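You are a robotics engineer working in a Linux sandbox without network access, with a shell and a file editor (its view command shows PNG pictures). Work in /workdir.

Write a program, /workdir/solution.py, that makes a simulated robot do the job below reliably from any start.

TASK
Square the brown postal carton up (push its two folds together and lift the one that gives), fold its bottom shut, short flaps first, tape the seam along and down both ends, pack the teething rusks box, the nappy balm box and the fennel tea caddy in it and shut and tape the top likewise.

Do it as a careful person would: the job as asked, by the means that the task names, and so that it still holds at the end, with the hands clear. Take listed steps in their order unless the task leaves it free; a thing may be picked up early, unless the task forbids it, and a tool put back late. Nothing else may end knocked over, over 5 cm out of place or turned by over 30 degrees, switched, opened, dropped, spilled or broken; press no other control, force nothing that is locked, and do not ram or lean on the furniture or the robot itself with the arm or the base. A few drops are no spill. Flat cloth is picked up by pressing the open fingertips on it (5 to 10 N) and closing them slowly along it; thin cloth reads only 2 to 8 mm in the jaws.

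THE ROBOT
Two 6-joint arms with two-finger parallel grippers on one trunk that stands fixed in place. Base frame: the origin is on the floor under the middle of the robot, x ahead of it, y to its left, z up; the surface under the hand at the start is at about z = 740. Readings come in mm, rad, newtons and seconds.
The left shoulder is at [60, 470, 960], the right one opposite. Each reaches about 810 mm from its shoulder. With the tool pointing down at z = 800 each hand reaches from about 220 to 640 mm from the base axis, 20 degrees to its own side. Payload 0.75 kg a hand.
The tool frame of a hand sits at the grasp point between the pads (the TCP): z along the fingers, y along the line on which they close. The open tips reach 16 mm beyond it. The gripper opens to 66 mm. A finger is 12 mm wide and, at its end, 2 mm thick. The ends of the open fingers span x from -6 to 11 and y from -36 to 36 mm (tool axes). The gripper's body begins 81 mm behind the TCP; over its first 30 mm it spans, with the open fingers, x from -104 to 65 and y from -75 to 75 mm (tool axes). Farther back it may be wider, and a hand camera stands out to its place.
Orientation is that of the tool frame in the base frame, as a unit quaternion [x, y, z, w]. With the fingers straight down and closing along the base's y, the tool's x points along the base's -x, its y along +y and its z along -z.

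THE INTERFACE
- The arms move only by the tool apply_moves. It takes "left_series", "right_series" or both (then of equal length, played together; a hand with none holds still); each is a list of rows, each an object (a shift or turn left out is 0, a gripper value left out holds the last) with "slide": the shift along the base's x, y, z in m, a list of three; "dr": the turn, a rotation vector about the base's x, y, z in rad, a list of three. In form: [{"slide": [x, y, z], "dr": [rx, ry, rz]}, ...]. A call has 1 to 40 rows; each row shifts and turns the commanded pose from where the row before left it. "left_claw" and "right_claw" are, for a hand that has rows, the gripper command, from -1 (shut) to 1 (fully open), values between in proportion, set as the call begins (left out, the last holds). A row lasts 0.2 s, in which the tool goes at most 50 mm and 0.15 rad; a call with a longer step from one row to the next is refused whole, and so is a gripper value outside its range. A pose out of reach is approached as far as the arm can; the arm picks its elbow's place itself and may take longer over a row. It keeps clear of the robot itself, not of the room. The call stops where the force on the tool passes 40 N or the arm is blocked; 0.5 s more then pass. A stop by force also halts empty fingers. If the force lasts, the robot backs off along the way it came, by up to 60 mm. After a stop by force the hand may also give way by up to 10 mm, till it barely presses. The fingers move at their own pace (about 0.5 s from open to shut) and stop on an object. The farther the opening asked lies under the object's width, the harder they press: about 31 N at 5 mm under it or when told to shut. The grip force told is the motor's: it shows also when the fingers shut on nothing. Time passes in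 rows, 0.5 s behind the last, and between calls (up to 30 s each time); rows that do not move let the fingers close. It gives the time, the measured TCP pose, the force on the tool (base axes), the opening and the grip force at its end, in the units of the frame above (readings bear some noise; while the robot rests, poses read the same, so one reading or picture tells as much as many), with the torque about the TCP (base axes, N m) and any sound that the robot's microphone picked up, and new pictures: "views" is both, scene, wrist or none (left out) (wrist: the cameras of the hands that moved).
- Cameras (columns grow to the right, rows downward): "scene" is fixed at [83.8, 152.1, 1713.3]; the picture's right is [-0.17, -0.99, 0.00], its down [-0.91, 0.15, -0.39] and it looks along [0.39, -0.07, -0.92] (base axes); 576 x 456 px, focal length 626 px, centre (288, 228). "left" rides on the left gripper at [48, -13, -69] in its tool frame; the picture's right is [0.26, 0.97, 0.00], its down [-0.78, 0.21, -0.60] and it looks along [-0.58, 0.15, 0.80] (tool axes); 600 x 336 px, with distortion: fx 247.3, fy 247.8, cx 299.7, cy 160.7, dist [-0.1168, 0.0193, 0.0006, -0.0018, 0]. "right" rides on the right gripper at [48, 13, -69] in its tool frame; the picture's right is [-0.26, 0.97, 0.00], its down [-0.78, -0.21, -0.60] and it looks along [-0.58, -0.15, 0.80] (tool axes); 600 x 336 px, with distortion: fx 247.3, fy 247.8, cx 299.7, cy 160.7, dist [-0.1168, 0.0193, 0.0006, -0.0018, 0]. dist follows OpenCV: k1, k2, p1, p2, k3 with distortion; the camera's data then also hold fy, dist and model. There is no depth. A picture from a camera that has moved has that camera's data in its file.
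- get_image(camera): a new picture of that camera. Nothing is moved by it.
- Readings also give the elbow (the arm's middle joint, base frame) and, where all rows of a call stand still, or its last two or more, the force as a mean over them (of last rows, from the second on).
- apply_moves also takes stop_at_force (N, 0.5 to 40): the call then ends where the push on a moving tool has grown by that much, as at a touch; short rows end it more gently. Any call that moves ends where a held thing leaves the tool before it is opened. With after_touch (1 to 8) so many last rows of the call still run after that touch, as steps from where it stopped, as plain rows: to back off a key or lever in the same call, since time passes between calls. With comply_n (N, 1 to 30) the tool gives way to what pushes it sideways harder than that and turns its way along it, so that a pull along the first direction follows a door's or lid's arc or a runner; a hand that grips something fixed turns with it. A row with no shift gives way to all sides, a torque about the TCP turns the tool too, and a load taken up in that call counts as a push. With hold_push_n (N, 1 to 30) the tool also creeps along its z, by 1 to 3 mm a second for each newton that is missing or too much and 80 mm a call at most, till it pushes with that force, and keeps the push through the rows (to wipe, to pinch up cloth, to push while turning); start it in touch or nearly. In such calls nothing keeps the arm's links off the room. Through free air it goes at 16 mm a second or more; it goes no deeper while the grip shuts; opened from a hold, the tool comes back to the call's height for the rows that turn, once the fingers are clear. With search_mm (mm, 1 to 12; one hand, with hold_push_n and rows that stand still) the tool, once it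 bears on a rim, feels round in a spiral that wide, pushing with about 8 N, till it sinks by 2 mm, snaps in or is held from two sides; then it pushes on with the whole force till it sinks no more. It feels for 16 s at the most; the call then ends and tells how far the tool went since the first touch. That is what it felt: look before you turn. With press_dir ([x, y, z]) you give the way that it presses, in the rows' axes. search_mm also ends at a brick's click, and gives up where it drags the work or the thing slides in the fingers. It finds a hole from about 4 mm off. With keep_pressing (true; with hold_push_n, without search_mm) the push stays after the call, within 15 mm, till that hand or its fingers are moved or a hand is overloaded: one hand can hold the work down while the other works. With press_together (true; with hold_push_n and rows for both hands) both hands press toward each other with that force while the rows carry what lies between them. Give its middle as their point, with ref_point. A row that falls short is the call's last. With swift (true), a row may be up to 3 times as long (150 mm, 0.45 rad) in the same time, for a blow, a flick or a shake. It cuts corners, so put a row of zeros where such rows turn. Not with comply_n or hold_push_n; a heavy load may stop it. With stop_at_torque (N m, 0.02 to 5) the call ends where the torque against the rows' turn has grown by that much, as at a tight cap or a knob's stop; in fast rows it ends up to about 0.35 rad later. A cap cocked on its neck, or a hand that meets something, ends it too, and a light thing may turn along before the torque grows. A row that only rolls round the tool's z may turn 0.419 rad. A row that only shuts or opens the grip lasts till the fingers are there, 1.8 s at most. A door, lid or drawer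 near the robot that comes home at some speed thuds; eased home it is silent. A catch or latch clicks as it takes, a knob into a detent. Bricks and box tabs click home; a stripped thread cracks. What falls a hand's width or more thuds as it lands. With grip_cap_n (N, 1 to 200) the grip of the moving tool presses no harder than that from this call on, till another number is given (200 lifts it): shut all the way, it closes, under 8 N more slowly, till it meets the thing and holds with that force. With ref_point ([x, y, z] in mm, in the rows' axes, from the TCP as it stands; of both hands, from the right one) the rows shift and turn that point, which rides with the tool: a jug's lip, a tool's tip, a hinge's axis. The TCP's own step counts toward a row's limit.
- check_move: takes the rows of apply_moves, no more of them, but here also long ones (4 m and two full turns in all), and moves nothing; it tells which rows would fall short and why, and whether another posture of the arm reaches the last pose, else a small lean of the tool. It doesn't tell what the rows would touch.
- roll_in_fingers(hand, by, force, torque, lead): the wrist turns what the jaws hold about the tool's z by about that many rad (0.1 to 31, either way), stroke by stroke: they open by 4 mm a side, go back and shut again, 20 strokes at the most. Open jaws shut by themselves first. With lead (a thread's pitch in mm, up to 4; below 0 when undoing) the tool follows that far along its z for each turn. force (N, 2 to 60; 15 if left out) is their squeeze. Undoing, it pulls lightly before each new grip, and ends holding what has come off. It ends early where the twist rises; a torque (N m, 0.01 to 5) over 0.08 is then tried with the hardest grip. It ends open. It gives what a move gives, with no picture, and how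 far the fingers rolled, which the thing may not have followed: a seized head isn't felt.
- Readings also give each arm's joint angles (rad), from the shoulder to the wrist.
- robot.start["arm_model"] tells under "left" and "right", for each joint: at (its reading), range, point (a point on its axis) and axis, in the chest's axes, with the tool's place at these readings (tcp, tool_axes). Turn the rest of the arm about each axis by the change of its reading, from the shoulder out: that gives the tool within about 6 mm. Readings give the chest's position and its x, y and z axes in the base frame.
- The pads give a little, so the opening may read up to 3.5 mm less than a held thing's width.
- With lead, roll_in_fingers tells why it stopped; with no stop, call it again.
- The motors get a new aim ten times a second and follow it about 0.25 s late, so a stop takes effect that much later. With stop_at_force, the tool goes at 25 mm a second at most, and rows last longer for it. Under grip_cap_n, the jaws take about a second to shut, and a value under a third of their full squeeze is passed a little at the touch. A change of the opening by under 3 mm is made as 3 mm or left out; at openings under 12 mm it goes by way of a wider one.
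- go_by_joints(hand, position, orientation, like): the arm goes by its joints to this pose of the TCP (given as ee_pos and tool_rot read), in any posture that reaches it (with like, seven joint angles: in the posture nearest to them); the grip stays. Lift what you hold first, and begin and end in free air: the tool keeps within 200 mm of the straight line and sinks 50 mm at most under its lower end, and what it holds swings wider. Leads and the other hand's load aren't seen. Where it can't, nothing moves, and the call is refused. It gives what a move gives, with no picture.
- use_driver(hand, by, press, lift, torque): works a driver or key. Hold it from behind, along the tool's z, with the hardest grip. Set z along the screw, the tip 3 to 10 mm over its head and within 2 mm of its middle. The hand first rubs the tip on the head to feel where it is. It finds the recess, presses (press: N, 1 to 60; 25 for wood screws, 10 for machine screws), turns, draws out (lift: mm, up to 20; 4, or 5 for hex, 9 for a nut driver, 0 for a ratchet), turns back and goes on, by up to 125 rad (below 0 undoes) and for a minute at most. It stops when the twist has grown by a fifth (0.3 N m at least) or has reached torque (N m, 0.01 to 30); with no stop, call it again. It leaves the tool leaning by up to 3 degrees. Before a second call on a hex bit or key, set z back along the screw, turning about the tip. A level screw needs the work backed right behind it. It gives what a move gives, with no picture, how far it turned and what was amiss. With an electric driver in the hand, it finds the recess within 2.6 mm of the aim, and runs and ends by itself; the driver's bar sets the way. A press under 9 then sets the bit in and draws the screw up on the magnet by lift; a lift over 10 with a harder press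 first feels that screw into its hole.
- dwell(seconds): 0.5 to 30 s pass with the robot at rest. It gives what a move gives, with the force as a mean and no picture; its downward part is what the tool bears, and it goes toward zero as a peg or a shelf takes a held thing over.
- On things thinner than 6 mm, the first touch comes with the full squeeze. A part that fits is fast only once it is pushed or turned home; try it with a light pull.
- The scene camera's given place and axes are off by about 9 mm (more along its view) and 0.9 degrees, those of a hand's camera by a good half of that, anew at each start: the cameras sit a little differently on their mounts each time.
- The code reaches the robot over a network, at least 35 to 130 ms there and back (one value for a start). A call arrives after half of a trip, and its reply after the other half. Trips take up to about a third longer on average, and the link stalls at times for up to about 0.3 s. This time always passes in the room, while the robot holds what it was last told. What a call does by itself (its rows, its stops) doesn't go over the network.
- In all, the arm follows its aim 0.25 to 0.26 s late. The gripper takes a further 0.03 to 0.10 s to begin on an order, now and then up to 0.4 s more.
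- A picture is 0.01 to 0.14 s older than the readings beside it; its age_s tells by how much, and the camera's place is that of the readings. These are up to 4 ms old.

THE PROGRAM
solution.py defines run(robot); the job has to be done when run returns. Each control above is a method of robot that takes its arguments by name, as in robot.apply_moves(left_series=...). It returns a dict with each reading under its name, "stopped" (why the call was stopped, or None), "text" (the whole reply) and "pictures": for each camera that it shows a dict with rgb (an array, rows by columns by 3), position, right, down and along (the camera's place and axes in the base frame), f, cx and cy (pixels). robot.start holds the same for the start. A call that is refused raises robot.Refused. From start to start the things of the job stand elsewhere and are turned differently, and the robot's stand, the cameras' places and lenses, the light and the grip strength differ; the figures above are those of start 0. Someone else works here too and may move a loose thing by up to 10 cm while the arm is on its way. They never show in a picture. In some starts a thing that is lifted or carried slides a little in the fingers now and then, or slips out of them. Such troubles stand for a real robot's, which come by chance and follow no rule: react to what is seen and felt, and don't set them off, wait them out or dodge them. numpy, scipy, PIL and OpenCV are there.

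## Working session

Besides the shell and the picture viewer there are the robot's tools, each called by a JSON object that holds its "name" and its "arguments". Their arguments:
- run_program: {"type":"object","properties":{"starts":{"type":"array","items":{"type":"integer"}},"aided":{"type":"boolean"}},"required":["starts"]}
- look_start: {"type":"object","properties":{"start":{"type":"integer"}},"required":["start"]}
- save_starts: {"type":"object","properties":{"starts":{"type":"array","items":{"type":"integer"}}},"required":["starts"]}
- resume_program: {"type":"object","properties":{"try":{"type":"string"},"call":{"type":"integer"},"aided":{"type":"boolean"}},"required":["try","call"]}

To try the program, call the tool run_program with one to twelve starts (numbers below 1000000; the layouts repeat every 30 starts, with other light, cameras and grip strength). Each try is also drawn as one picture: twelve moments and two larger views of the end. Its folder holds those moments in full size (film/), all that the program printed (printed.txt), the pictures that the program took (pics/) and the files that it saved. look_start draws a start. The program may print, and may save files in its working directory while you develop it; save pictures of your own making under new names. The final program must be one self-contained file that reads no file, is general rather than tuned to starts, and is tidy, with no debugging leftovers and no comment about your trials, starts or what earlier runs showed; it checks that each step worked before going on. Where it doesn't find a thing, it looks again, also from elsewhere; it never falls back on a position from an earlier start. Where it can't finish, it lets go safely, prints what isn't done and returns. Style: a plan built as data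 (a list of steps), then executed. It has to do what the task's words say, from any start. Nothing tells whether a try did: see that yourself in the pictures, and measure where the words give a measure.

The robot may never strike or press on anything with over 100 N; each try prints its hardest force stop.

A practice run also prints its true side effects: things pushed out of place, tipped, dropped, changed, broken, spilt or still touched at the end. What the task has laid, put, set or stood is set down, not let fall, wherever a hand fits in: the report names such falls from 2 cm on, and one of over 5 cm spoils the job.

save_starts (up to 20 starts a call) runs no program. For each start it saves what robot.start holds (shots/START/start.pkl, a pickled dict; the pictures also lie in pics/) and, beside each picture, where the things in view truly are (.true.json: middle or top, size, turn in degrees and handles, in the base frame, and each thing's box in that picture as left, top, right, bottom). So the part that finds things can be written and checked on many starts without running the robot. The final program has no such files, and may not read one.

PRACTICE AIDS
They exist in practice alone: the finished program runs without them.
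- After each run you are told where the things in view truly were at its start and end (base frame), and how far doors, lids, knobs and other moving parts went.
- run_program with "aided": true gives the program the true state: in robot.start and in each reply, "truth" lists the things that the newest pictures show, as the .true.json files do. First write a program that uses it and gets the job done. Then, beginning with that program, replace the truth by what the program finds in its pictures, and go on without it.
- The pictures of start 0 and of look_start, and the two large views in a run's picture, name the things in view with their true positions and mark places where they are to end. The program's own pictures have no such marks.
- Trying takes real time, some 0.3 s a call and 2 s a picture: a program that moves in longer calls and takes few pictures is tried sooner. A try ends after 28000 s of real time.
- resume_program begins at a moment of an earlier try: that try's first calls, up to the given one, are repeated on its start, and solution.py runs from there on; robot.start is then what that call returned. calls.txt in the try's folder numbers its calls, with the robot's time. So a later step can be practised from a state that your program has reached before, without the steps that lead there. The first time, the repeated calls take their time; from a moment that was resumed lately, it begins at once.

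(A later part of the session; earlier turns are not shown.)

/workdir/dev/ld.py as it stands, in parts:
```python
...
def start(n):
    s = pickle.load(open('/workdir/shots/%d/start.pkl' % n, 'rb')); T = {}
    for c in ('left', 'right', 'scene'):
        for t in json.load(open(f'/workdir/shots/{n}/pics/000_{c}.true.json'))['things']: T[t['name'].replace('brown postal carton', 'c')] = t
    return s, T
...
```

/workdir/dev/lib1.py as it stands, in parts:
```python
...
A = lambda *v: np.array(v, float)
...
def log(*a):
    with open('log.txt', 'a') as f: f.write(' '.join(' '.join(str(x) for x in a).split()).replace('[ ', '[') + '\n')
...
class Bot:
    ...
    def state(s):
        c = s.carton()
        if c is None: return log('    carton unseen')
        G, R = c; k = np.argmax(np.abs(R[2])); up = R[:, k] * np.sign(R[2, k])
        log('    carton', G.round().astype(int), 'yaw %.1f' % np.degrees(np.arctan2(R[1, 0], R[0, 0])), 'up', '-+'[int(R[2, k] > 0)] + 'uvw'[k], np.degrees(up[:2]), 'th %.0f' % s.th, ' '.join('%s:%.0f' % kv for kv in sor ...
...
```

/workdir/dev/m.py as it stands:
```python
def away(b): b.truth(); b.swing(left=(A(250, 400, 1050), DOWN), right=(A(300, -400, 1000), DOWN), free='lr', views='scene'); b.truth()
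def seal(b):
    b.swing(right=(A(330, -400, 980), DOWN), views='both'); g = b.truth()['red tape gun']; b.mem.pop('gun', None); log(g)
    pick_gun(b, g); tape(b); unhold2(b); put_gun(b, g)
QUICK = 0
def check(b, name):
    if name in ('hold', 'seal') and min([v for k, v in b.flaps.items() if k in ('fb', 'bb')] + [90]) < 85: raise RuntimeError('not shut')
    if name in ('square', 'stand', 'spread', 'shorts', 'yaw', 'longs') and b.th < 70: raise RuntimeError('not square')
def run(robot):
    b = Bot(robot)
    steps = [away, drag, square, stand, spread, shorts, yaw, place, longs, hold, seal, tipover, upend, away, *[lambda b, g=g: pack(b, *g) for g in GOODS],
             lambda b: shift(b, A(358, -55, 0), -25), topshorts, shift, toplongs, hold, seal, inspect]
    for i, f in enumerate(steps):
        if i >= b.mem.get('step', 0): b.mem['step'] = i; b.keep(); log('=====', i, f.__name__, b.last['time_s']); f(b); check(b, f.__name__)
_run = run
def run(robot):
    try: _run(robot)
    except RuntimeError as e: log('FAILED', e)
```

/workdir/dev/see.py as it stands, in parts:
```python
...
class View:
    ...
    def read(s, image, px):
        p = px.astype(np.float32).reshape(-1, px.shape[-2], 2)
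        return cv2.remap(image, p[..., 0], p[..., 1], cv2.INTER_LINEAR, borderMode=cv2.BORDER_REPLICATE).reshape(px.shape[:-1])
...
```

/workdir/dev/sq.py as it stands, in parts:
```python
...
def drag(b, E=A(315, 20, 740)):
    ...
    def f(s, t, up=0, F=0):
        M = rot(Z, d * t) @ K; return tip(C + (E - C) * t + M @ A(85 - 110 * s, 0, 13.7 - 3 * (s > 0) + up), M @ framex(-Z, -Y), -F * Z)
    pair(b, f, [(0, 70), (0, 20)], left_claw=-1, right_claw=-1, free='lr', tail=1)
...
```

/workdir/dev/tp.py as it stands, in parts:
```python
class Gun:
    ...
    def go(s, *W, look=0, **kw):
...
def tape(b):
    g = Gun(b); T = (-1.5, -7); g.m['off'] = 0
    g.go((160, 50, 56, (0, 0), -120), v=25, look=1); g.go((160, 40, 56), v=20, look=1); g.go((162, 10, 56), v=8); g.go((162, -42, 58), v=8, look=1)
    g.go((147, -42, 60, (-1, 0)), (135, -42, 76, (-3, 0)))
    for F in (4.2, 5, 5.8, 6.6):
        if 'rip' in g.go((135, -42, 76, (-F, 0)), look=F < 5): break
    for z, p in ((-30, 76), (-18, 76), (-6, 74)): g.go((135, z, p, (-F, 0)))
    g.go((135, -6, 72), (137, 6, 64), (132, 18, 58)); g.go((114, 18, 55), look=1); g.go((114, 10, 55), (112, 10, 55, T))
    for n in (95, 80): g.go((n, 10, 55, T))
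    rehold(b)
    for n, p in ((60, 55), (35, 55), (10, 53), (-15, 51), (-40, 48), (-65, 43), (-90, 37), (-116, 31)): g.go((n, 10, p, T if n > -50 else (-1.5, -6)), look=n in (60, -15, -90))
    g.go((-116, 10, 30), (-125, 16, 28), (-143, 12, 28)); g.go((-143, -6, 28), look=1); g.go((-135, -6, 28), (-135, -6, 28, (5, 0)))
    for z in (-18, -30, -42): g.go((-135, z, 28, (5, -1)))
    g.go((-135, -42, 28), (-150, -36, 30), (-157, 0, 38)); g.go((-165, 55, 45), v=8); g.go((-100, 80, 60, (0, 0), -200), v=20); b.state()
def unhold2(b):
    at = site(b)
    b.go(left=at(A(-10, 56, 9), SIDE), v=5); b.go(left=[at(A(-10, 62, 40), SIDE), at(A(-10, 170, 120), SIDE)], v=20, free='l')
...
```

```bash
cd /workdir/dev; cat see.py ld.py vt.py dry.py geo.py build.sh R L LS S sheet.py
```

```text
class Prism:
    """A convex polygon in the xy plane, drawn out from z0 to z1, with a colour name."""
    def __init__(s, poly, z0, z1, colour):
        P = np.asarray(poly, float); k = len(P); e = np.roll(P, -1, 0) - P; s.colour = colour
        s.V = np.r_[np.c_[P, np.full(k, z0)], np.c_[P, np.full(k, z1)]]; s.mid = s.V.mean(0)
        N = np.c_[e[:, 1], -e[:, 0], np.zeros(k)]; N /= np.linalg.norm(N, axis=1)[:, None]
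        N *= np.sign(((s.V[:k] - s.mid) * N).sum(1))[:, None]
        s.N = np.r_[N, [-Z, Z]]; s.D = np.r_[(s.V[:k] * N).sum(1), -z0, z1]; i = np.arange(k); j = (i + 1) % k
        s.edges = np.r_[np.c_[i, j, i, 0 * i + k], np.c_[i + k, j + k, i, 0 * i + k + 1], np.c_[j, j + k, i, j]]
        s.sharp = ((s.N[s.edges[:, 2]] * s.N[s.edges[:, 3]]).sum(1) < .5) & (np.ptp(s.V, axis=0).min() > 8)
def block(x, y, z, colour): return Prism([(x[0], y[0]), (x[1], y[0]), (x[1], y[1]), (x[0], y[1])], *z, colour)
def drum(x, y, r, z, colour): return Prism([(x + r * cosd(a), y + r * sind(a)) for a in range(0, 360, 12)], *z, colour)
def cast(solids, eye, rays):
    """For each ray from the eye: the distance to the first solid, that solid's index (-1: none) and its normal there."""
    far = np.full(len(rays), np.inf); which = np.full(len(rays), -1); normal = np.zeros((len(rays), 3))
    for k, (o, R, S) in enumerate(solids):
        N = S.N @ R.T; slope = rays @ N.T; t = (S.D - N @ (eye - o)) / np.where(np.abs(slope) < 1e-9, 1e-9, slope)
        enter = np.where(slope < 0, t, -np.inf); t0 = enter.max(1)
        hit = (t0 < np.where(slope >= 0, t, np.inf).min(1)) & (t0 > 0) & (t0 < far)
        far[hit] = t0[hit]; which[hit] = k; normal[hit] = N[enter.argmax(1)[hit]]
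    return far, which, normal
def ramp(x, a, b): return np.clip((x - a) / (b - a), 0, 1)
class View:
    """One undistorted picture with its camera. `err` is a turn (degrees) about `pivot` and a shift (mm) of that camera."""
    def __init__(s, pic, white=None, pivot=None):
        s.K = A([pic['f'], 0, pic['cx']], [0, pic.get('fy', pic['f']), pic['cy']], [0, 0, 1]); s.rgb = np.ascontiguousarray(pic['rgb'])
        if pic.get('dist') is not None: s.rgb = cv2.undistort(s.rgb, s.K, A(*pic['dist']))
        s.c = A(*pic['position']); s.R = Rot.from_matrix(np.column_stack([pic['right'], pic['down'], pic['along']])).as_matrix()
        s.pivot = s.c if pivot is None else pivot; s.size = A(s.rgb.shape[1], s.rgb.shape[0]); s.maps = {}; s.blind = []
        L = np.log(cv2.GaussianBlur(s.rgb.astype(np.float32), (0, 0), .7) + 6)
        s.lum, s.a, s.b = L.mean(2), L[..., 0] - L[..., 1], L[..., 1] - L[..., 2]
        s.white = s.table_colour() if white is None else white; s.a -= s.white[0]; s.b -= s.white[1]
    def table_colour(s):
        P = np.array([(x, y, 740) for x in range(220, 640, 10) for y in range(-550, 480, 10)], float); px = s.project(P); px = px[s.inside(px)]
        lum, a, b = (s.read(m, px) for m in (s.lum, s.a, s.b)); k = lum > np.percentile(lum, 45); a, b = a[k], b[k]; k = np.ones(len(a), bool)
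        for _ in range(3): w = A(np.median(a[k]), np.median(b[k])); k = np.hypot(a - w[0], b - w[1]) < .08; k |= not k.any()
        return w
    def camera(s, err=None):
        if err is None: return s.c, s.R
        Q = RV(np.radians(err[:3])); return s.pivot + Q @ (s.c - s.pivot) + err[3:], Q @ s.R
    def correct(s, err): s.c, s.R = s.camera(err); s.pivot = s.pivot + err[3:]
    def project(s, P, err=None):
        c, R = s.camera(err); q = (P - c) @ R @ s.K.T; return q[..., :2] / np.maximum(q[..., 2:], 1e-3)
    def rays(s, px, err=None):
        d = np.c_[px, np.ones(len(px))] @ np.linalg.inv(s.K).T @ s.camera(err)[1].T; return d / np.linalg.norm(d, axis=1)[:, None]
    def inside(s, px, margin=3): return ((px > margin) & (px < s.size - 1 - margin)).all(-1)
    def read(s, image, px):
        p = px.astype(np.float32).reshape(-1, px.shape[-2], 2)
        return cv2.remap(image, p[..., 0], p[..., 1], cv2.INTER_LINEAR, borderMode=cv2.BORDER_REPLICATE).reshape(px.shape[:-1])
    def map(s, colour):
        """How much each pixel looks like that colour, from 0 to 1."""
        if colour not in s.maps:
            if colour == 'dark': m = ramp(np.exp(s.lum), 105, 35) * ramp(np.hypot(s.a, s.b), .3, .12)
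            else:
                (a, b), wide = TINTS[colour]; along = (s.a * a + s.b * b) / (a * a + b * b); off = np.abs(s.a * b - s.b * a) / (a * a + b * b)
                m = np.clip(along, 0, 1) * ramp(off, 2 * wide, wide) * (ramp(along, 2.8, 2) if colour == 'kraft' else 1)
            s.maps[colour] = m.astype(np.float32)
        return s.maps[colour]
TINTS = dict(kraft=((.17, .245), .35), red=((.95, .1), .25), orange=((.42, .62), .25), yellow=((.12, .75), .25), green=((-.35, .45), .4), blue=((-.4, -.35), .4))
def outline(view, solids, err, spacing):
    """Visible points of the solids' edges: solid index, place on it, normal in the picture, and whether it ends that colour."""
    eye = view.camera(err)[0]; K, L, T, rim = [], [], [], []
    for k, (o, R, S) in enumerate(solids):
        front = S.N @ (R.T @ (eye - o)) > S.D; f, g = front[S.edges[:, 2]], front[S.edges[:, 3]]
        for (i, j, _, _), edge in zip(S.edges[(f != g) | (f & g & S.sharp)], (f != g)[(f != g) | (f & g & S.sharp)]):
            a, b = S.V[i], S.V[j]; length = np.linalg.norm(np.cross(b - a, unit(R.T @ (eye - o) - (a + b) / 2)))
            n = int(min(60, length * view.K[0, 0] / np.linalg.norm(o + R @ (a + b) / 2 - eye) / spacing + .6))
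            L += [a + (b - a) * (t + .5) / n for t in range(n)]; T += [unit(b - a)] * n; K += [k] * n; rim += [edge] * n
    if not K: return np.zeros(0, int), np.zeros((0, 3)), np.zeros((0, 2)), np.zeros(0, bool)
    K, L, T, rim = np.array(K), np.array(L), np.array(T), np.array(rim); P = placed(solids, K, L); px = view.project(P, err)
    t = view.project(placed(solids, K, L + T), err) - px; n = np.c_[t[:, 1], -t[:, 0]] / (np.linalg.norm(t, axis=1)[:, None] + 1e-9)
    mid = np.array([S.mid for _, _, S in solids])[K]; inner = L + 2 * (mid - L) / np.linalg.norm(mid - L, axis=1)[:, None]
    n *= np.where(((view.project(placed(solids, K, inner), err) - px) * n).sum(1) > 0, -1, 1)[:, None]
    d = np.linalg.norm(P - eye, axis=1); ok = view.inside(px) & (cast(solids + view.blind, eye, (P - eye) / d[:, None])[0] > d - 1)
    pad = np.maximum(2, 5 * view.K[0, 0] / d)[:, None] * n
    far, which, normal = cast(solids + view.blind, eye, view.rays(px + pad, err)); own = cast(solids, eye, view.rays(px - pad, err))[2]
    colours = np.array([S.colour for _, _, S in solids + view.blind] + ['']); ends = rim & (colours[which] != colours[K]) & (colours[K] != 'any')
    ok &= (which < len(solids)) & (ends | (np.abs(far - d) > 25) | ((normal * own).sum(1) < .8) | (colours[which] != colours[K]))
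    return K[ok], L[ok], n[ok], ends[ok]
def placed(solids, K, L):
    return np.array([o for o, _, _ in solids])[K] + np.einsum('nij,nj->ni', np.array([R for _, R, _ in solids])[K], L)
def steps_near(view, px, n, colours, reach):
    """The four clearest steps in the picture along each normal: where they are (px) and how clear (0 to 1)."""
    x = np.arange(-reach - 2, reach + 2.1, .5); t = np.c_[-n[:, 1], n[:, 0]]; G = np.zeros((len(px), len(x) - 4))
    def slope(image, k):
        p = sum(view.read(image, px[k, None] + x[:, None] * n[k, None] + d * t[k, None]) for d in (-2, 0, 2)) / 3; return p[:, :-4] - p[:, 4:]
    for colour in set(colours):
        k = colours == colour
        G[k] = slope(view.map(colour), k) / .25 if colour else np.sqrt(slope(view.lum, k) ** 2 + slope(view.a, k) ** 2 + slope(view.b, k) ** 2) / .09
    l, m, r = G[:, :-2], G[:, 1:-1], G[:, 2:]; peak = np.where((m > l) & (m >= r) & (m > .2), m, 0); best = np.argsort(-peak, 1)[:, :4]
    l, m, r, peak = (np.take_along_axis(v, best, 1) for v in (l, m, r, peak))
    return x[3:-3][best] + .25 * np.clip((l - r) / np.minimum(l - 2 * m + r, -1e-6), -1, 1), peak ** 2 / (1 + peak ** 2)
def fit(views, model, x0, sigma, reach=20, tries=80):
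    """Moves the parameters until the model's edges lie on those in the pictures.
    model(x) gives, for each view, its solids and its camera error. Returns x, its spread and the share of the outline that was found."""
    x0, sigma = np.asarray(x0, float), np.asarray(sigma, float); free = np.flatnonzero(sigma); x = x0.copy(); rng = np.random.default_rng(0)
    for reach, tries in ((reach, tries), (max(6, reach / 3), 8), (4, 1)):
        now = model(x); moved = [model(x + .05 * sigma * (np.arange(len(x)) == i)) for i in free]; J, at, clear, weight, rims = [], [], [], [], []
        for i, view in enumerate(views):
            solids, err = now[i]; K, L, n, ends = outline(view, solids, err, 5 if tries < 10 else 8)
            if len(K) == 0: continue
            px = view.project(placed(solids, K, L), err)
            J.append(np.array([((view.project(placed(m[i][0], K, L), m[i][1]) - px) * n).sum(1) / .05 for m in moved]).T)
            a, c = steps_near(view, px, n, np.where(ends, np.array([S.colour for _, _, S in solids])[K], ''), reach)
            at.append(a); clear.append(c); weight.append(np.where(ends, 1, .5)); rims.append(ends | (not ends.any()))
        if not J: return x, sigma, 0.
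        J, at, clear, weight, rims = map(np.concatenate, (J, at, clear, weight, rims)); z0 = (x - x0)[free] / sigma[free]; JJ = (J[:, :, None] * J[:, None]).reshape(len(J), -1)
        D = rng.normal(size=(tries, len(free))); D *= np.minimum(1, .6 * reach / np.sqrt(((D @ J.T) ** 2).mean(1) + 1e-9))[:, None]; D[0] = 0
        for width in np.geomspace(max(1.5, reach / 4), 1.2, 12):
            miss = at - (D @ J.T)[..., None]; w = clear * np.exp(-.5 * (miss / width) ** 2); total = w.sum(2); w *= (weight / (total + .2) / 6)[..., None] / width ** 2
            H = (w.sum(2) @ JJ).reshape(tries, len(free), -1) + np.eye(len(free))
            D += np.linalg.solve(H, ((w * miss).sum(2) @ J - (z0 + D))[..., None])[..., 0]
        k = np.argmax(np.log1p(total / .2) @ weight / 6 - .5 * ((z0 + D) ** 2).sum(1)); x[free] += D[k] * sigma[free]
    spread = np.zeros(len(x)); spread[free] = np.sqrt(np.diag(np.linalg.inv(H[k]))) * sigma[free]
    return x, spread, float(np.mean(total[k][rims] > .15))
WALLS = dict(front=block((-120, 120), (-50.5, 50.5), (0, 3.5), 'kraft'), left=block((-85, 85), (-47, 47), (0, 3.5), 'kraft'))
FLAPS = dict(front=block((-119, 119), (0, 86), (-1.75, 1.75), 'kraft'), left=block((-82, 82), (0, 86), (-1.75, 1.75), 'kraft'))
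def carton_solids(G, R, th, flaps=np.zeros(8)):
    """The carton with middle G and axes R (along the front wall, towards the top, across), opened to th degrees.
    flaps: the bottom ones, then the top ones, each in the order front, back, left, right."""
    d = A(cosd(th), 0, sind(th)); e = np.cross(Y, d); out = []
    for i, (kind, mid, N) in enumerate((('front', -85 * d, -Z), ('front', 85 * d, Z), ('left', -120 * X, -e * np.sign(e[0])), ('left', 120 * X, e * np.sign(e[0])))):
        out.append((G + R @ mid, R @ frame(N, Y), WALLS[kind]))
        for end, a in ((-1, flaps[i]), (1, flaps[4 + i])):
            out.append((G + R @ (mid + 1.75 * N + end * WALLS[kind].D[-4] * Y), R @ frame(N * cosd(a) + end * Y * sind(a), end * Y * cosd(a) - N * sind(a)), FLAPS[kind]))
    return out
def lying(x, y, yaw, th=2, z=0):
    R = rot(Z, yaw); return carton_solids(A(x, y, 743.8 + 85 * sind(th) + z), R, th)
import pickle, json, glob, sys, os
exec(open('/workdir/dev/lib1.py').read())
def start(n):
    s = pickle.load(open('/workdir/shots/%d/start.pkl' % n, 'rb')); T = {}
    for c in ('left', 'right', 'scene'):
        for t in json.load(open(f'/workdir/shots/{n}/pics/000_{c}.true.json'))['things']: T[t['name'].replace('brown postal carton', 'c')] = t
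    return s, T
def hp(s, h): return np.array(s[h + '_ee_pos'], float), Rot.from_quat(s[h + '_tool_rot']).as_matrix()
exec(open('/workdir/dev/ld.py').read()); exec(open('/workdir/dev/see.py').read())
def draw(view, solids, err=None, sc=2, crop=None):
    im = cv2.resize(view.rgb[..., ::-1], None, fx=sc, fy=sc, interpolation=cv2.INTER_CUBIC); K, L, n, ends = outline(view, solids, err, 3)
    px = (view.project(placed(solids, K, L), err) + .5) * sc - .5
    for p, e in zip(px, ends): cv2.circle(im, tuple(np.round(p * 16).astype(int).tolist()), 10, (0, 255, 0) if e else (255, 255, 0), -1, cv2.LINE_AA, 4)
    if crop and len(px):
        c = np.clip((px.max(0) + px.min(0)) / 2, A(*crop) / 2, A(*im.shape[1::-1]) - A(*crop) / 2).astype(int); im = im[c[1] - crop[1] // 2:c[1] + crop[1] // 2, c[0] - crop[0] // 2:c[0] + crop[0] // 2]
    return im
def sheet(ims, cols, name='a'):
    H = max(i.shape[0] for i in ims); W = max(i.shape[1] for i in ims); S = np.zeros((H * ((len(ims) + cols - 1) // cols), W * cols, 3), np.uint8)
    for k, i in enumerate(ims): S[k // cols * H:k // cols * H + i.shape[0], k % cols * W:k % cols * W + i.shape[1]] = i
    cv2.imwrite('/workdir/pics/%s.png' % name, S)
def flatpose(T):
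    c = T['c']; u = A(cosd(c['yaw']), sind(c['yaw']), 0); return A(*(A(*c['centre']) + 85 * u)[:2], c['yaw'])
# dry.py RUN CALL : run solution.py against a perfect follower from that call's saved state
import sys,os,pickle,glob,runpy,numpy as np
from scipy.spatial.transform import Rotation as Rot
def states(run):
    d=glob.glob('/workdir/runs/%s*'%run)[0]; S=[]
    with open(d+'/states.pkl','rb') as f:
        while True:
            try: S.append(pickle.load(f))
            except EOFError: break
    return d,S
if __name__=='__main__':
    d,S=states(sys.argv[1]); t={int(l.split()[0]):float(l.split()[1]) for l in open(d+'/calls.txt')}; t[0]=0
    st=min(S,key=lambda s:abs(s['time_s']-t[int(sys.argv[2])])); st.setdefault('stopped',None); st['text']=''; st.pop('bot',None); st.pop('heard',None)
    os.makedirs('/tmp/dry',exist_ok=True); os.chdir('/tmp/dry'); [os.remove(f) for f in glob.glob('*')]
    M=runpy.run_path('/workdir/solution.py'); low={}
    class R:
        start=st
        def dwell(s,**k): return st
        get_image=dwell
        def dry(s,b,T,cm):
            for h in T:
                q=b.q(h)
                for p,Rr,F in cm[h]: q=M['ik'](h,p,Rr,q)
                p=p+np.array([0,0,max(0,744-(p+16*Rr[:,2])[2])]); st[h+'_ee_pos']=list(p); st[h+'_tool_rot']=Rot.from_matrix(Rr).as_quat(); st[h+'_joint angles']=list(np.insert(q,2,0))
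            st['stopped']=None; b.last=st
    try: M['run'](R())
    finally: os.system("grep -v carton log.txt | %s | sed 's/ e \\[.*\\] w/ w/' | cut -c1-200"%('cat' if len(sys.argv)>3 else "grep '!!'"))
# offline clearance model (dev only)
def _box(x, y, d, n=6):
    g = np.array(np.meshgrid(*[np.linspace(a, b, max(2, int(abs(b - a) / n) + 1)) for a, b in (x, y, d)], indexing='ij')).reshape(3, -1).T
    m = np.any([np.isclose(g[:, i], v) for i, r in enumerate((x, y, d)) for v in r], 0); g = g[m]; g[:, 2] = 16 - g[:, 2]; return g
def handpts(h, w):
    f = np.vstack([_box((-6 - 24 * min(1, d / 68), 6 + 24 * min(1, d / 68)), (w / 2, w / 2 + 3 + 25 * min(1, d / 68)), (d, d + .1)) for d in range(0, 95, 5)]); f = np.r_[f, f * A(1, -1, 1)]
    return dict(tip=f[f[:, 2] > -5], fin=f[f[:, 2] <= -5], rail=_box((-35, 22), (-76, 76), (95, 125)), body=_box((-35, 25), (-35, 35), (125, 230), 10), cube=_box((45, 68), (13 * SG[h] - 12, 13 * SG[h] + 12), (88, 112)), d405=_box((-104, -35), (-21, 21), (105, 165)))
def panels(H, K, an):
    """H: centre at the short hinge level; an: near, far, left, right flap angles."""
    P = {}
    for nm, o, half, ax, a, dz in (('near', -X, 121.75, 82, an[0], 0), ('far', X, 121.75, 82, an[1], 0), ('left', Y, 86.75, 120, an[2], 3.5), ('right', -Y, 86.75, 120, an[3], 3.5)):
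        e = np.cross(Z, o); d = Z * cosd(a) - o * sind(a); c = o * half + dz * Z
        P[nm + 'F'] = (H + K @ (c + 43 * d), K @ np.column_stack([e, d, np.cross(e, d)]), A(ax, 43, 1.75))
        P[nm + 'W'] = (H + K @ (c - 92 * Z), K @ np.column_stack([e, Z, o]), A(ax + 3, 92, 1.75))
    P['slab'] = (A(-100, 0, 783), np.eye(3), A(260, 600, 50)); P['table'] = (A(600, 0, 690), np.eye(3), A(400, 900, 50))
    return P
def clear(h, p, R, w, P, lim=15):
    out = []
    for k, pts in handpts(h, w).items():
        W = p + pts @ R.T
        for nm, (c, B, s) in P.items():
            d = np.linalg.norm(np.maximum(np.abs((W - c) @ B) - s, 0), axis=1).min()
            if d < lim and not (k == 'tip' and nm[-1] == 'F'): out.append('%s-%s:%d' % (k, nm, d))
    return ' '.join(out)
def armpts(h, p, R, w):
    q = ik(h, p, R); W = np.vstack([p + v[::3] @ R.T for v in handpts(h, w).values()])
    if q is not None:
        E, Wr = fk(h, q, True)[3:]; a = unit(E - Wr); B = frame(a, np.cross(a, Z + .01 * X))
        W = np.r_[W, [Wr + t * a + 32 * B @ A(np.cos(k), np.sin(k), 0) for t in range(-20, 300, 20) for k in range(6)]]
    return W
def apart(l, r, wl=0, wr=0):
    from scipy.spatial import cKDTree
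    return cKDTree(armpts('left', *l[:2], wl)).query(armpts('right', *r[:2], wr))[0].min()
def info(h, p, R, near=None):
    D = np.linalg.norm(p - R @ A(0, 0, 199.7) - A(60, -470 * SG[h], 960)); q = ik(h, p, R, near)
    return 'D%d q%s' % (D, None if q is None else np.degrees(q[3:]).round().astype(int))
#!/bin/bash
cd /workdir/dev; cat "$@" > ../solution.py; python3 -m py_compile ../solution.py
#!/usr/bin/env python3
# R RUN CALL [v]: build solution.py with the Bot state of that moment, then dry-run it
import sys,os
sys.path.insert(0,'/workdir/dev'); import dry
d,S=dry.states(sys.argv[1]); t={int(l.split()[0]):float(l.split()[1]) for l in open(d+'/calls.txt')}; t[0]=0
st=min([s for s in S if s['time_s']<=t[int(sys.argv[2])]+.15][::-1],key=lambda s:abs(s['time_s']-t[int(sys.argv[2])]))
os.chdir('/workdir/dev'); src=''.join(open(f).read() for f in open('FILES').read().split())
if 'bot' in st: src+='\nSTATE = %r\n'%st['bot']
open('/workdir/solution.py','w').write(src)
os.system('python3 dry.py %s 2>&1 | grep -v roller | tail -40'%' '.join(sys.argv[1:]))
cat $(ls -d /workdir/runs/* | tail -${2:-1} | head -1)/log.txt | tail -n +${1:-1}
#!/bin/bash
# short log of the last N runs: last carton line of each step
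for d in $(ls -d /workdir/runs/* | tail -${1:-1}); do echo "## $d"; grep -E "=====|carton|STOP|!!|FAIL|fold|off|touch" $d/log.txt | cut -c1-130 | awk '/=====/{if(l)print "   " l; printf "%s %s %d |", $2,$3,$4; l=""; next} /^carton/{l=$0; next} {print} END{print l}'; done
#!/bin/bash
# sheet of the last N pictures of a camera in the latest run: S cam N cols scale [crop]
cd /workdir; P=$(ls -d runs/* | tail -1)/pics; python3 dev/sheet.py a ${3:-4} ${4:-0.9} $(ls $P/*$1.png | tail -$2 | sed "s/\$/${5:+@$5}/")
import sys,cv2,numpy as np
# usage: sheet.py out cols scale files...
out,cols,sc=sys.argv[1],int(sys.argv[2]),float(sys.argv[3])
ims=[]
for f in sys.argv[4:]:
    crop=None
    if '@' in f: f,c=f.split('@'); crop=[int(v) for v in c.split(',')]
    im=cv2.imread(f)
    if crop: im=im[crop[1]:crop[3],crop[0]:crop[2]]
    im=cv2.resize(im,None,fx=sc,fy=sc,interpolation=cv2.INTER_CUBIC if sc>1 else cv2.INTER_AREA)
    cv2.putText(im,f.split('/')[-1][:-4],(3,12),0,0.45,(0,255,255),1); ims.append(im)
H=max(i.shape[0] for i in ims);W=max(i.shape[1] for i in ims)
rows=(len(ims)+cols-1)//cols
S=np.zeros((H*rows,W*cols,3),np.uint8)
for k,i in enumerate(ims): S[k//cols*H:k//cols*H+i.shape[0],k%cols*W:k%cols*W+i.shape[1]]=i
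cv2.imwrite('/workdir/pics/'+out+'.png',S)
```

```bash
cd /workdir/dev; python3 - <<'E'
s=open('tp.py').read()
old=s[s.index("    g.go((-116, 10, 30), (-125, 16, 28)"):s.index("def unhold2")]
new='''    g.go((-116, 10, 30), (-125, 16, 28), (-143, 12, 28)); g.go((-143, -6, 28), look=1); g.go((-135, -6, 28))
    for F in (6, 7, 8, 9, 10, 11):
        if 'rip' in g.go((-135, 2, 28, (F, 0))): break
    for z in (-8, -18, -28): g.go((-135, z, 28, (F + 1, -1)))
    g.go((-135, -36, 28), (-150, -30, 30), (-157, 6, 38)); g.go((-165, 60, 45), v=8); g.go((-100, 85, 60, (0, 0), -200), v=20); b.state()
'''
open('tp.py','w').write(s.replace(old,new))
s=open('sq.py').read()
s=s.replace("A(85 - 110 * s, 0, 13.7 - 3 * (s > 0) + up)","A(85 - 135 * s, -28, 13.7 - 4 * (s > 0) + up)")
open('sq.py','w').write(s)
s=open('m.py').read()
s=s.replace("toplongs, hold, seal, inspect]","toplongs, hold, seal, away]")
s=s.replace("    except RuntimeError as e: log('FAILED', e)","    except Exception as e: log('FAILED', repr(e))")
open('m.py','w').write(s)
E
./build.sh $(cat FILES); cat e7.py; grep -n "=====" ../runs/074*/log.txt | head -30; python3 - <<'E'
exec(open('/workdir/dev/ld.py').read())
for n in range(20):
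    s,T=start(n); g=T.get('red tape gun'); t=[v for k,v in T.items() if 'tray' in k]
    print(n, np.round(T['c']['centre'][:2]), T['c']['yaw'], 'gun', g and (np.round(g['centre'][:2]), g['yaw']), 'tray', t and (np.round(t[0]['centre'][:2]), t[0]['yaw']), 'cam', np.round(s['pictures']['scene']['position']))
E
```

```text
def run(robot):
    b = Bot(robot); b.truth()
    b.swing(left=(A(250, 400, 1050), DOWN), right=(A(300, -400, 1000), DOWN), free='lr', views='scene', left_claw=-1, right_claw=-1, tail=2); b.truth(); log('grip', b.last['left_grasp_force'], b.last['right_grasp_force'])
    b.go(left=(A(280, 300, 1000), DOWN), right=(A(300, -380, 1000), DOWN), free='lr', views='wrist', left_claw=1, right_claw=1, tail=3); T = b.truth()
    g = T['red tape gun']; Rg = rot(Z, g['yaw']); p = A(*g['centre']) + Rg @ ROLLER
    for k, (name, H, W, deep, lean, turn, off, path) in enumerate(GOODS):
        t = T[name]; M0 = rot(Z, t['yaw'] % 180 - 90 if 'caddy' not in name else 0); B = A(*t['centre'][:2], 744)
        R = rot(X, -lean) @ framex(-Z, Y); at = lambda p, M: tip(p + M @ A(0, off, H - deep), M @ R)
        for up in (130, 50):
            b.go(left=at(B + up * Z, M0), **(dict(right=gunat(p + (up + 15) * Z, Rg)) if k == 0 else {}), free='lr', tail=2, views='wrist'); b.truth()
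        b.go(left=at(B + 150 * Z, M0), right=(A(300, -380, 1000), DOWN))
    C, u = flat(b); K = np.column_stack([u, np.cross(Z, u), Z])
    f = lambda s, up: tip(C + K @ A(85 - 110 * s, 0, 12 + up), K @ framex(-Z, -Y))
    for up in (200, 80): pair(b, f, [(up,)], free='lr', tail=2, views='wrist' if up > 100 else 'both'); b.truth()
1:===== 10 seal 326.3
59:===== 11 tipover 460.2
81:===== 12 upend 487.5
114:===== 13 away 524.8
117:===== 14 <lambda> 527.8
140:===== 15 <lambda> 559.6
163:===== 16 <lambda> 591.0
186:===== 17 <lambda> 620.9
205:===== 18 topshorts 637.3
231:===== 19 shift 679.7
250:===== 20 toplongs 698.9
272:===== 21 hold 734.3
282:===== 22 seal 758.2
340:===== 23 inspect 891.3
0 [447.  34.] -96.0 gun (array([ 412., -336.]), 5.0) tray (array([407., 312.]), -80.0) cam [  84.  152. 1713.]
1 [381.   5.] -86.0 gun None tray (array([437., 335.]), -68.0) cam [ 289.   -5. 1765.]
2 [388.  53.] -91.0 gun (array([ 427., -332.]), 17.0) tray (array([418., 273.]), -88.0) cam [ 266.   14. 1743.]
3 [441.  16.] -91.0 gun (array([ 460., -416.]), 31.0) tray (array([409., 303.]), -87.0) cam [ 317.   23. 1779.]
4 [378.   7.] -82.0 gun None tray (array([485., 314.]), -104.0) cam [ 208.  191. 1733.]
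5 [446.   0.] -89.0 gun None tray (array([471., 317.]), -95.0) cam [ 259.  -82. 1773.]
6 [406.  -2.] -76.0 gun None tray (array([470., 279.]), -92.0) cam [ 315. -230. 1777.]
7 [397.  63.] -88.0 gun None tray (array([406., 319.]), -88.0) cam [ 207.  248. 1754.]
8 [434.  19.] -74.0 gun (array([ 405., -388.]), 32.0) tray (array([467., 284.]), -96.0) cam [  10.  -17. 2067.]
9 [406.   2.] -69.0 gun None tray (array([490., 275.]), -96.0) cam [ 548.  700. 1451.]
10 [418.  31.] -75.0 gun (array([ 455., -378.]), -7.0) tray (array([388., 302.]), -91.0) cam [ 232.  210. 1771.]
11 [450.  15.] -108.0 gun None tray (array([428., 292.]), -95.0) cam [ 274. -109. 1795.]
12 [459.  12.] -97.0 gun None tray (array([417., 308.]), -68.0) cam [  70.  -94. 2089.]
13 [353.   1.] -85.0 gun (array([ 358., -369.]), 15.0) tray (array([426., 263.]), -99.0) cam [ 194.  -47. 1776.]
14 [383.  43.] -88.0 gun (array([ 448., -372.]), 13.0) tray (array([428., 337.]), -89.0) cam [ 180.   70. 1784.]
15 [384.  46.] -107.0 gun (array([ 403., -384.]), 1.0) tray (array([422., 287.]), -93.0) cam [  75.    7. 1679.]
16 [427.  43.] -76.0 gun None tray (array([432., 299.]), -96.0) cam [ 233.   96. 1793.]
17 [399.  21.] -79.0 gun None tray (array([378., 306.]), -74.0) cam [ 261.  300. 1794.]
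18 [456.   5.] -94.0 gun None tray (array([478., 273.]), -87.0) cam [ 234. -178. 1709.]
19 [368.  42.] -70.0 gun (array([ 507., -360.]), -16.0) tray (array([405., 292.]), -82.0) cam [   6.  414. 1562.]
```

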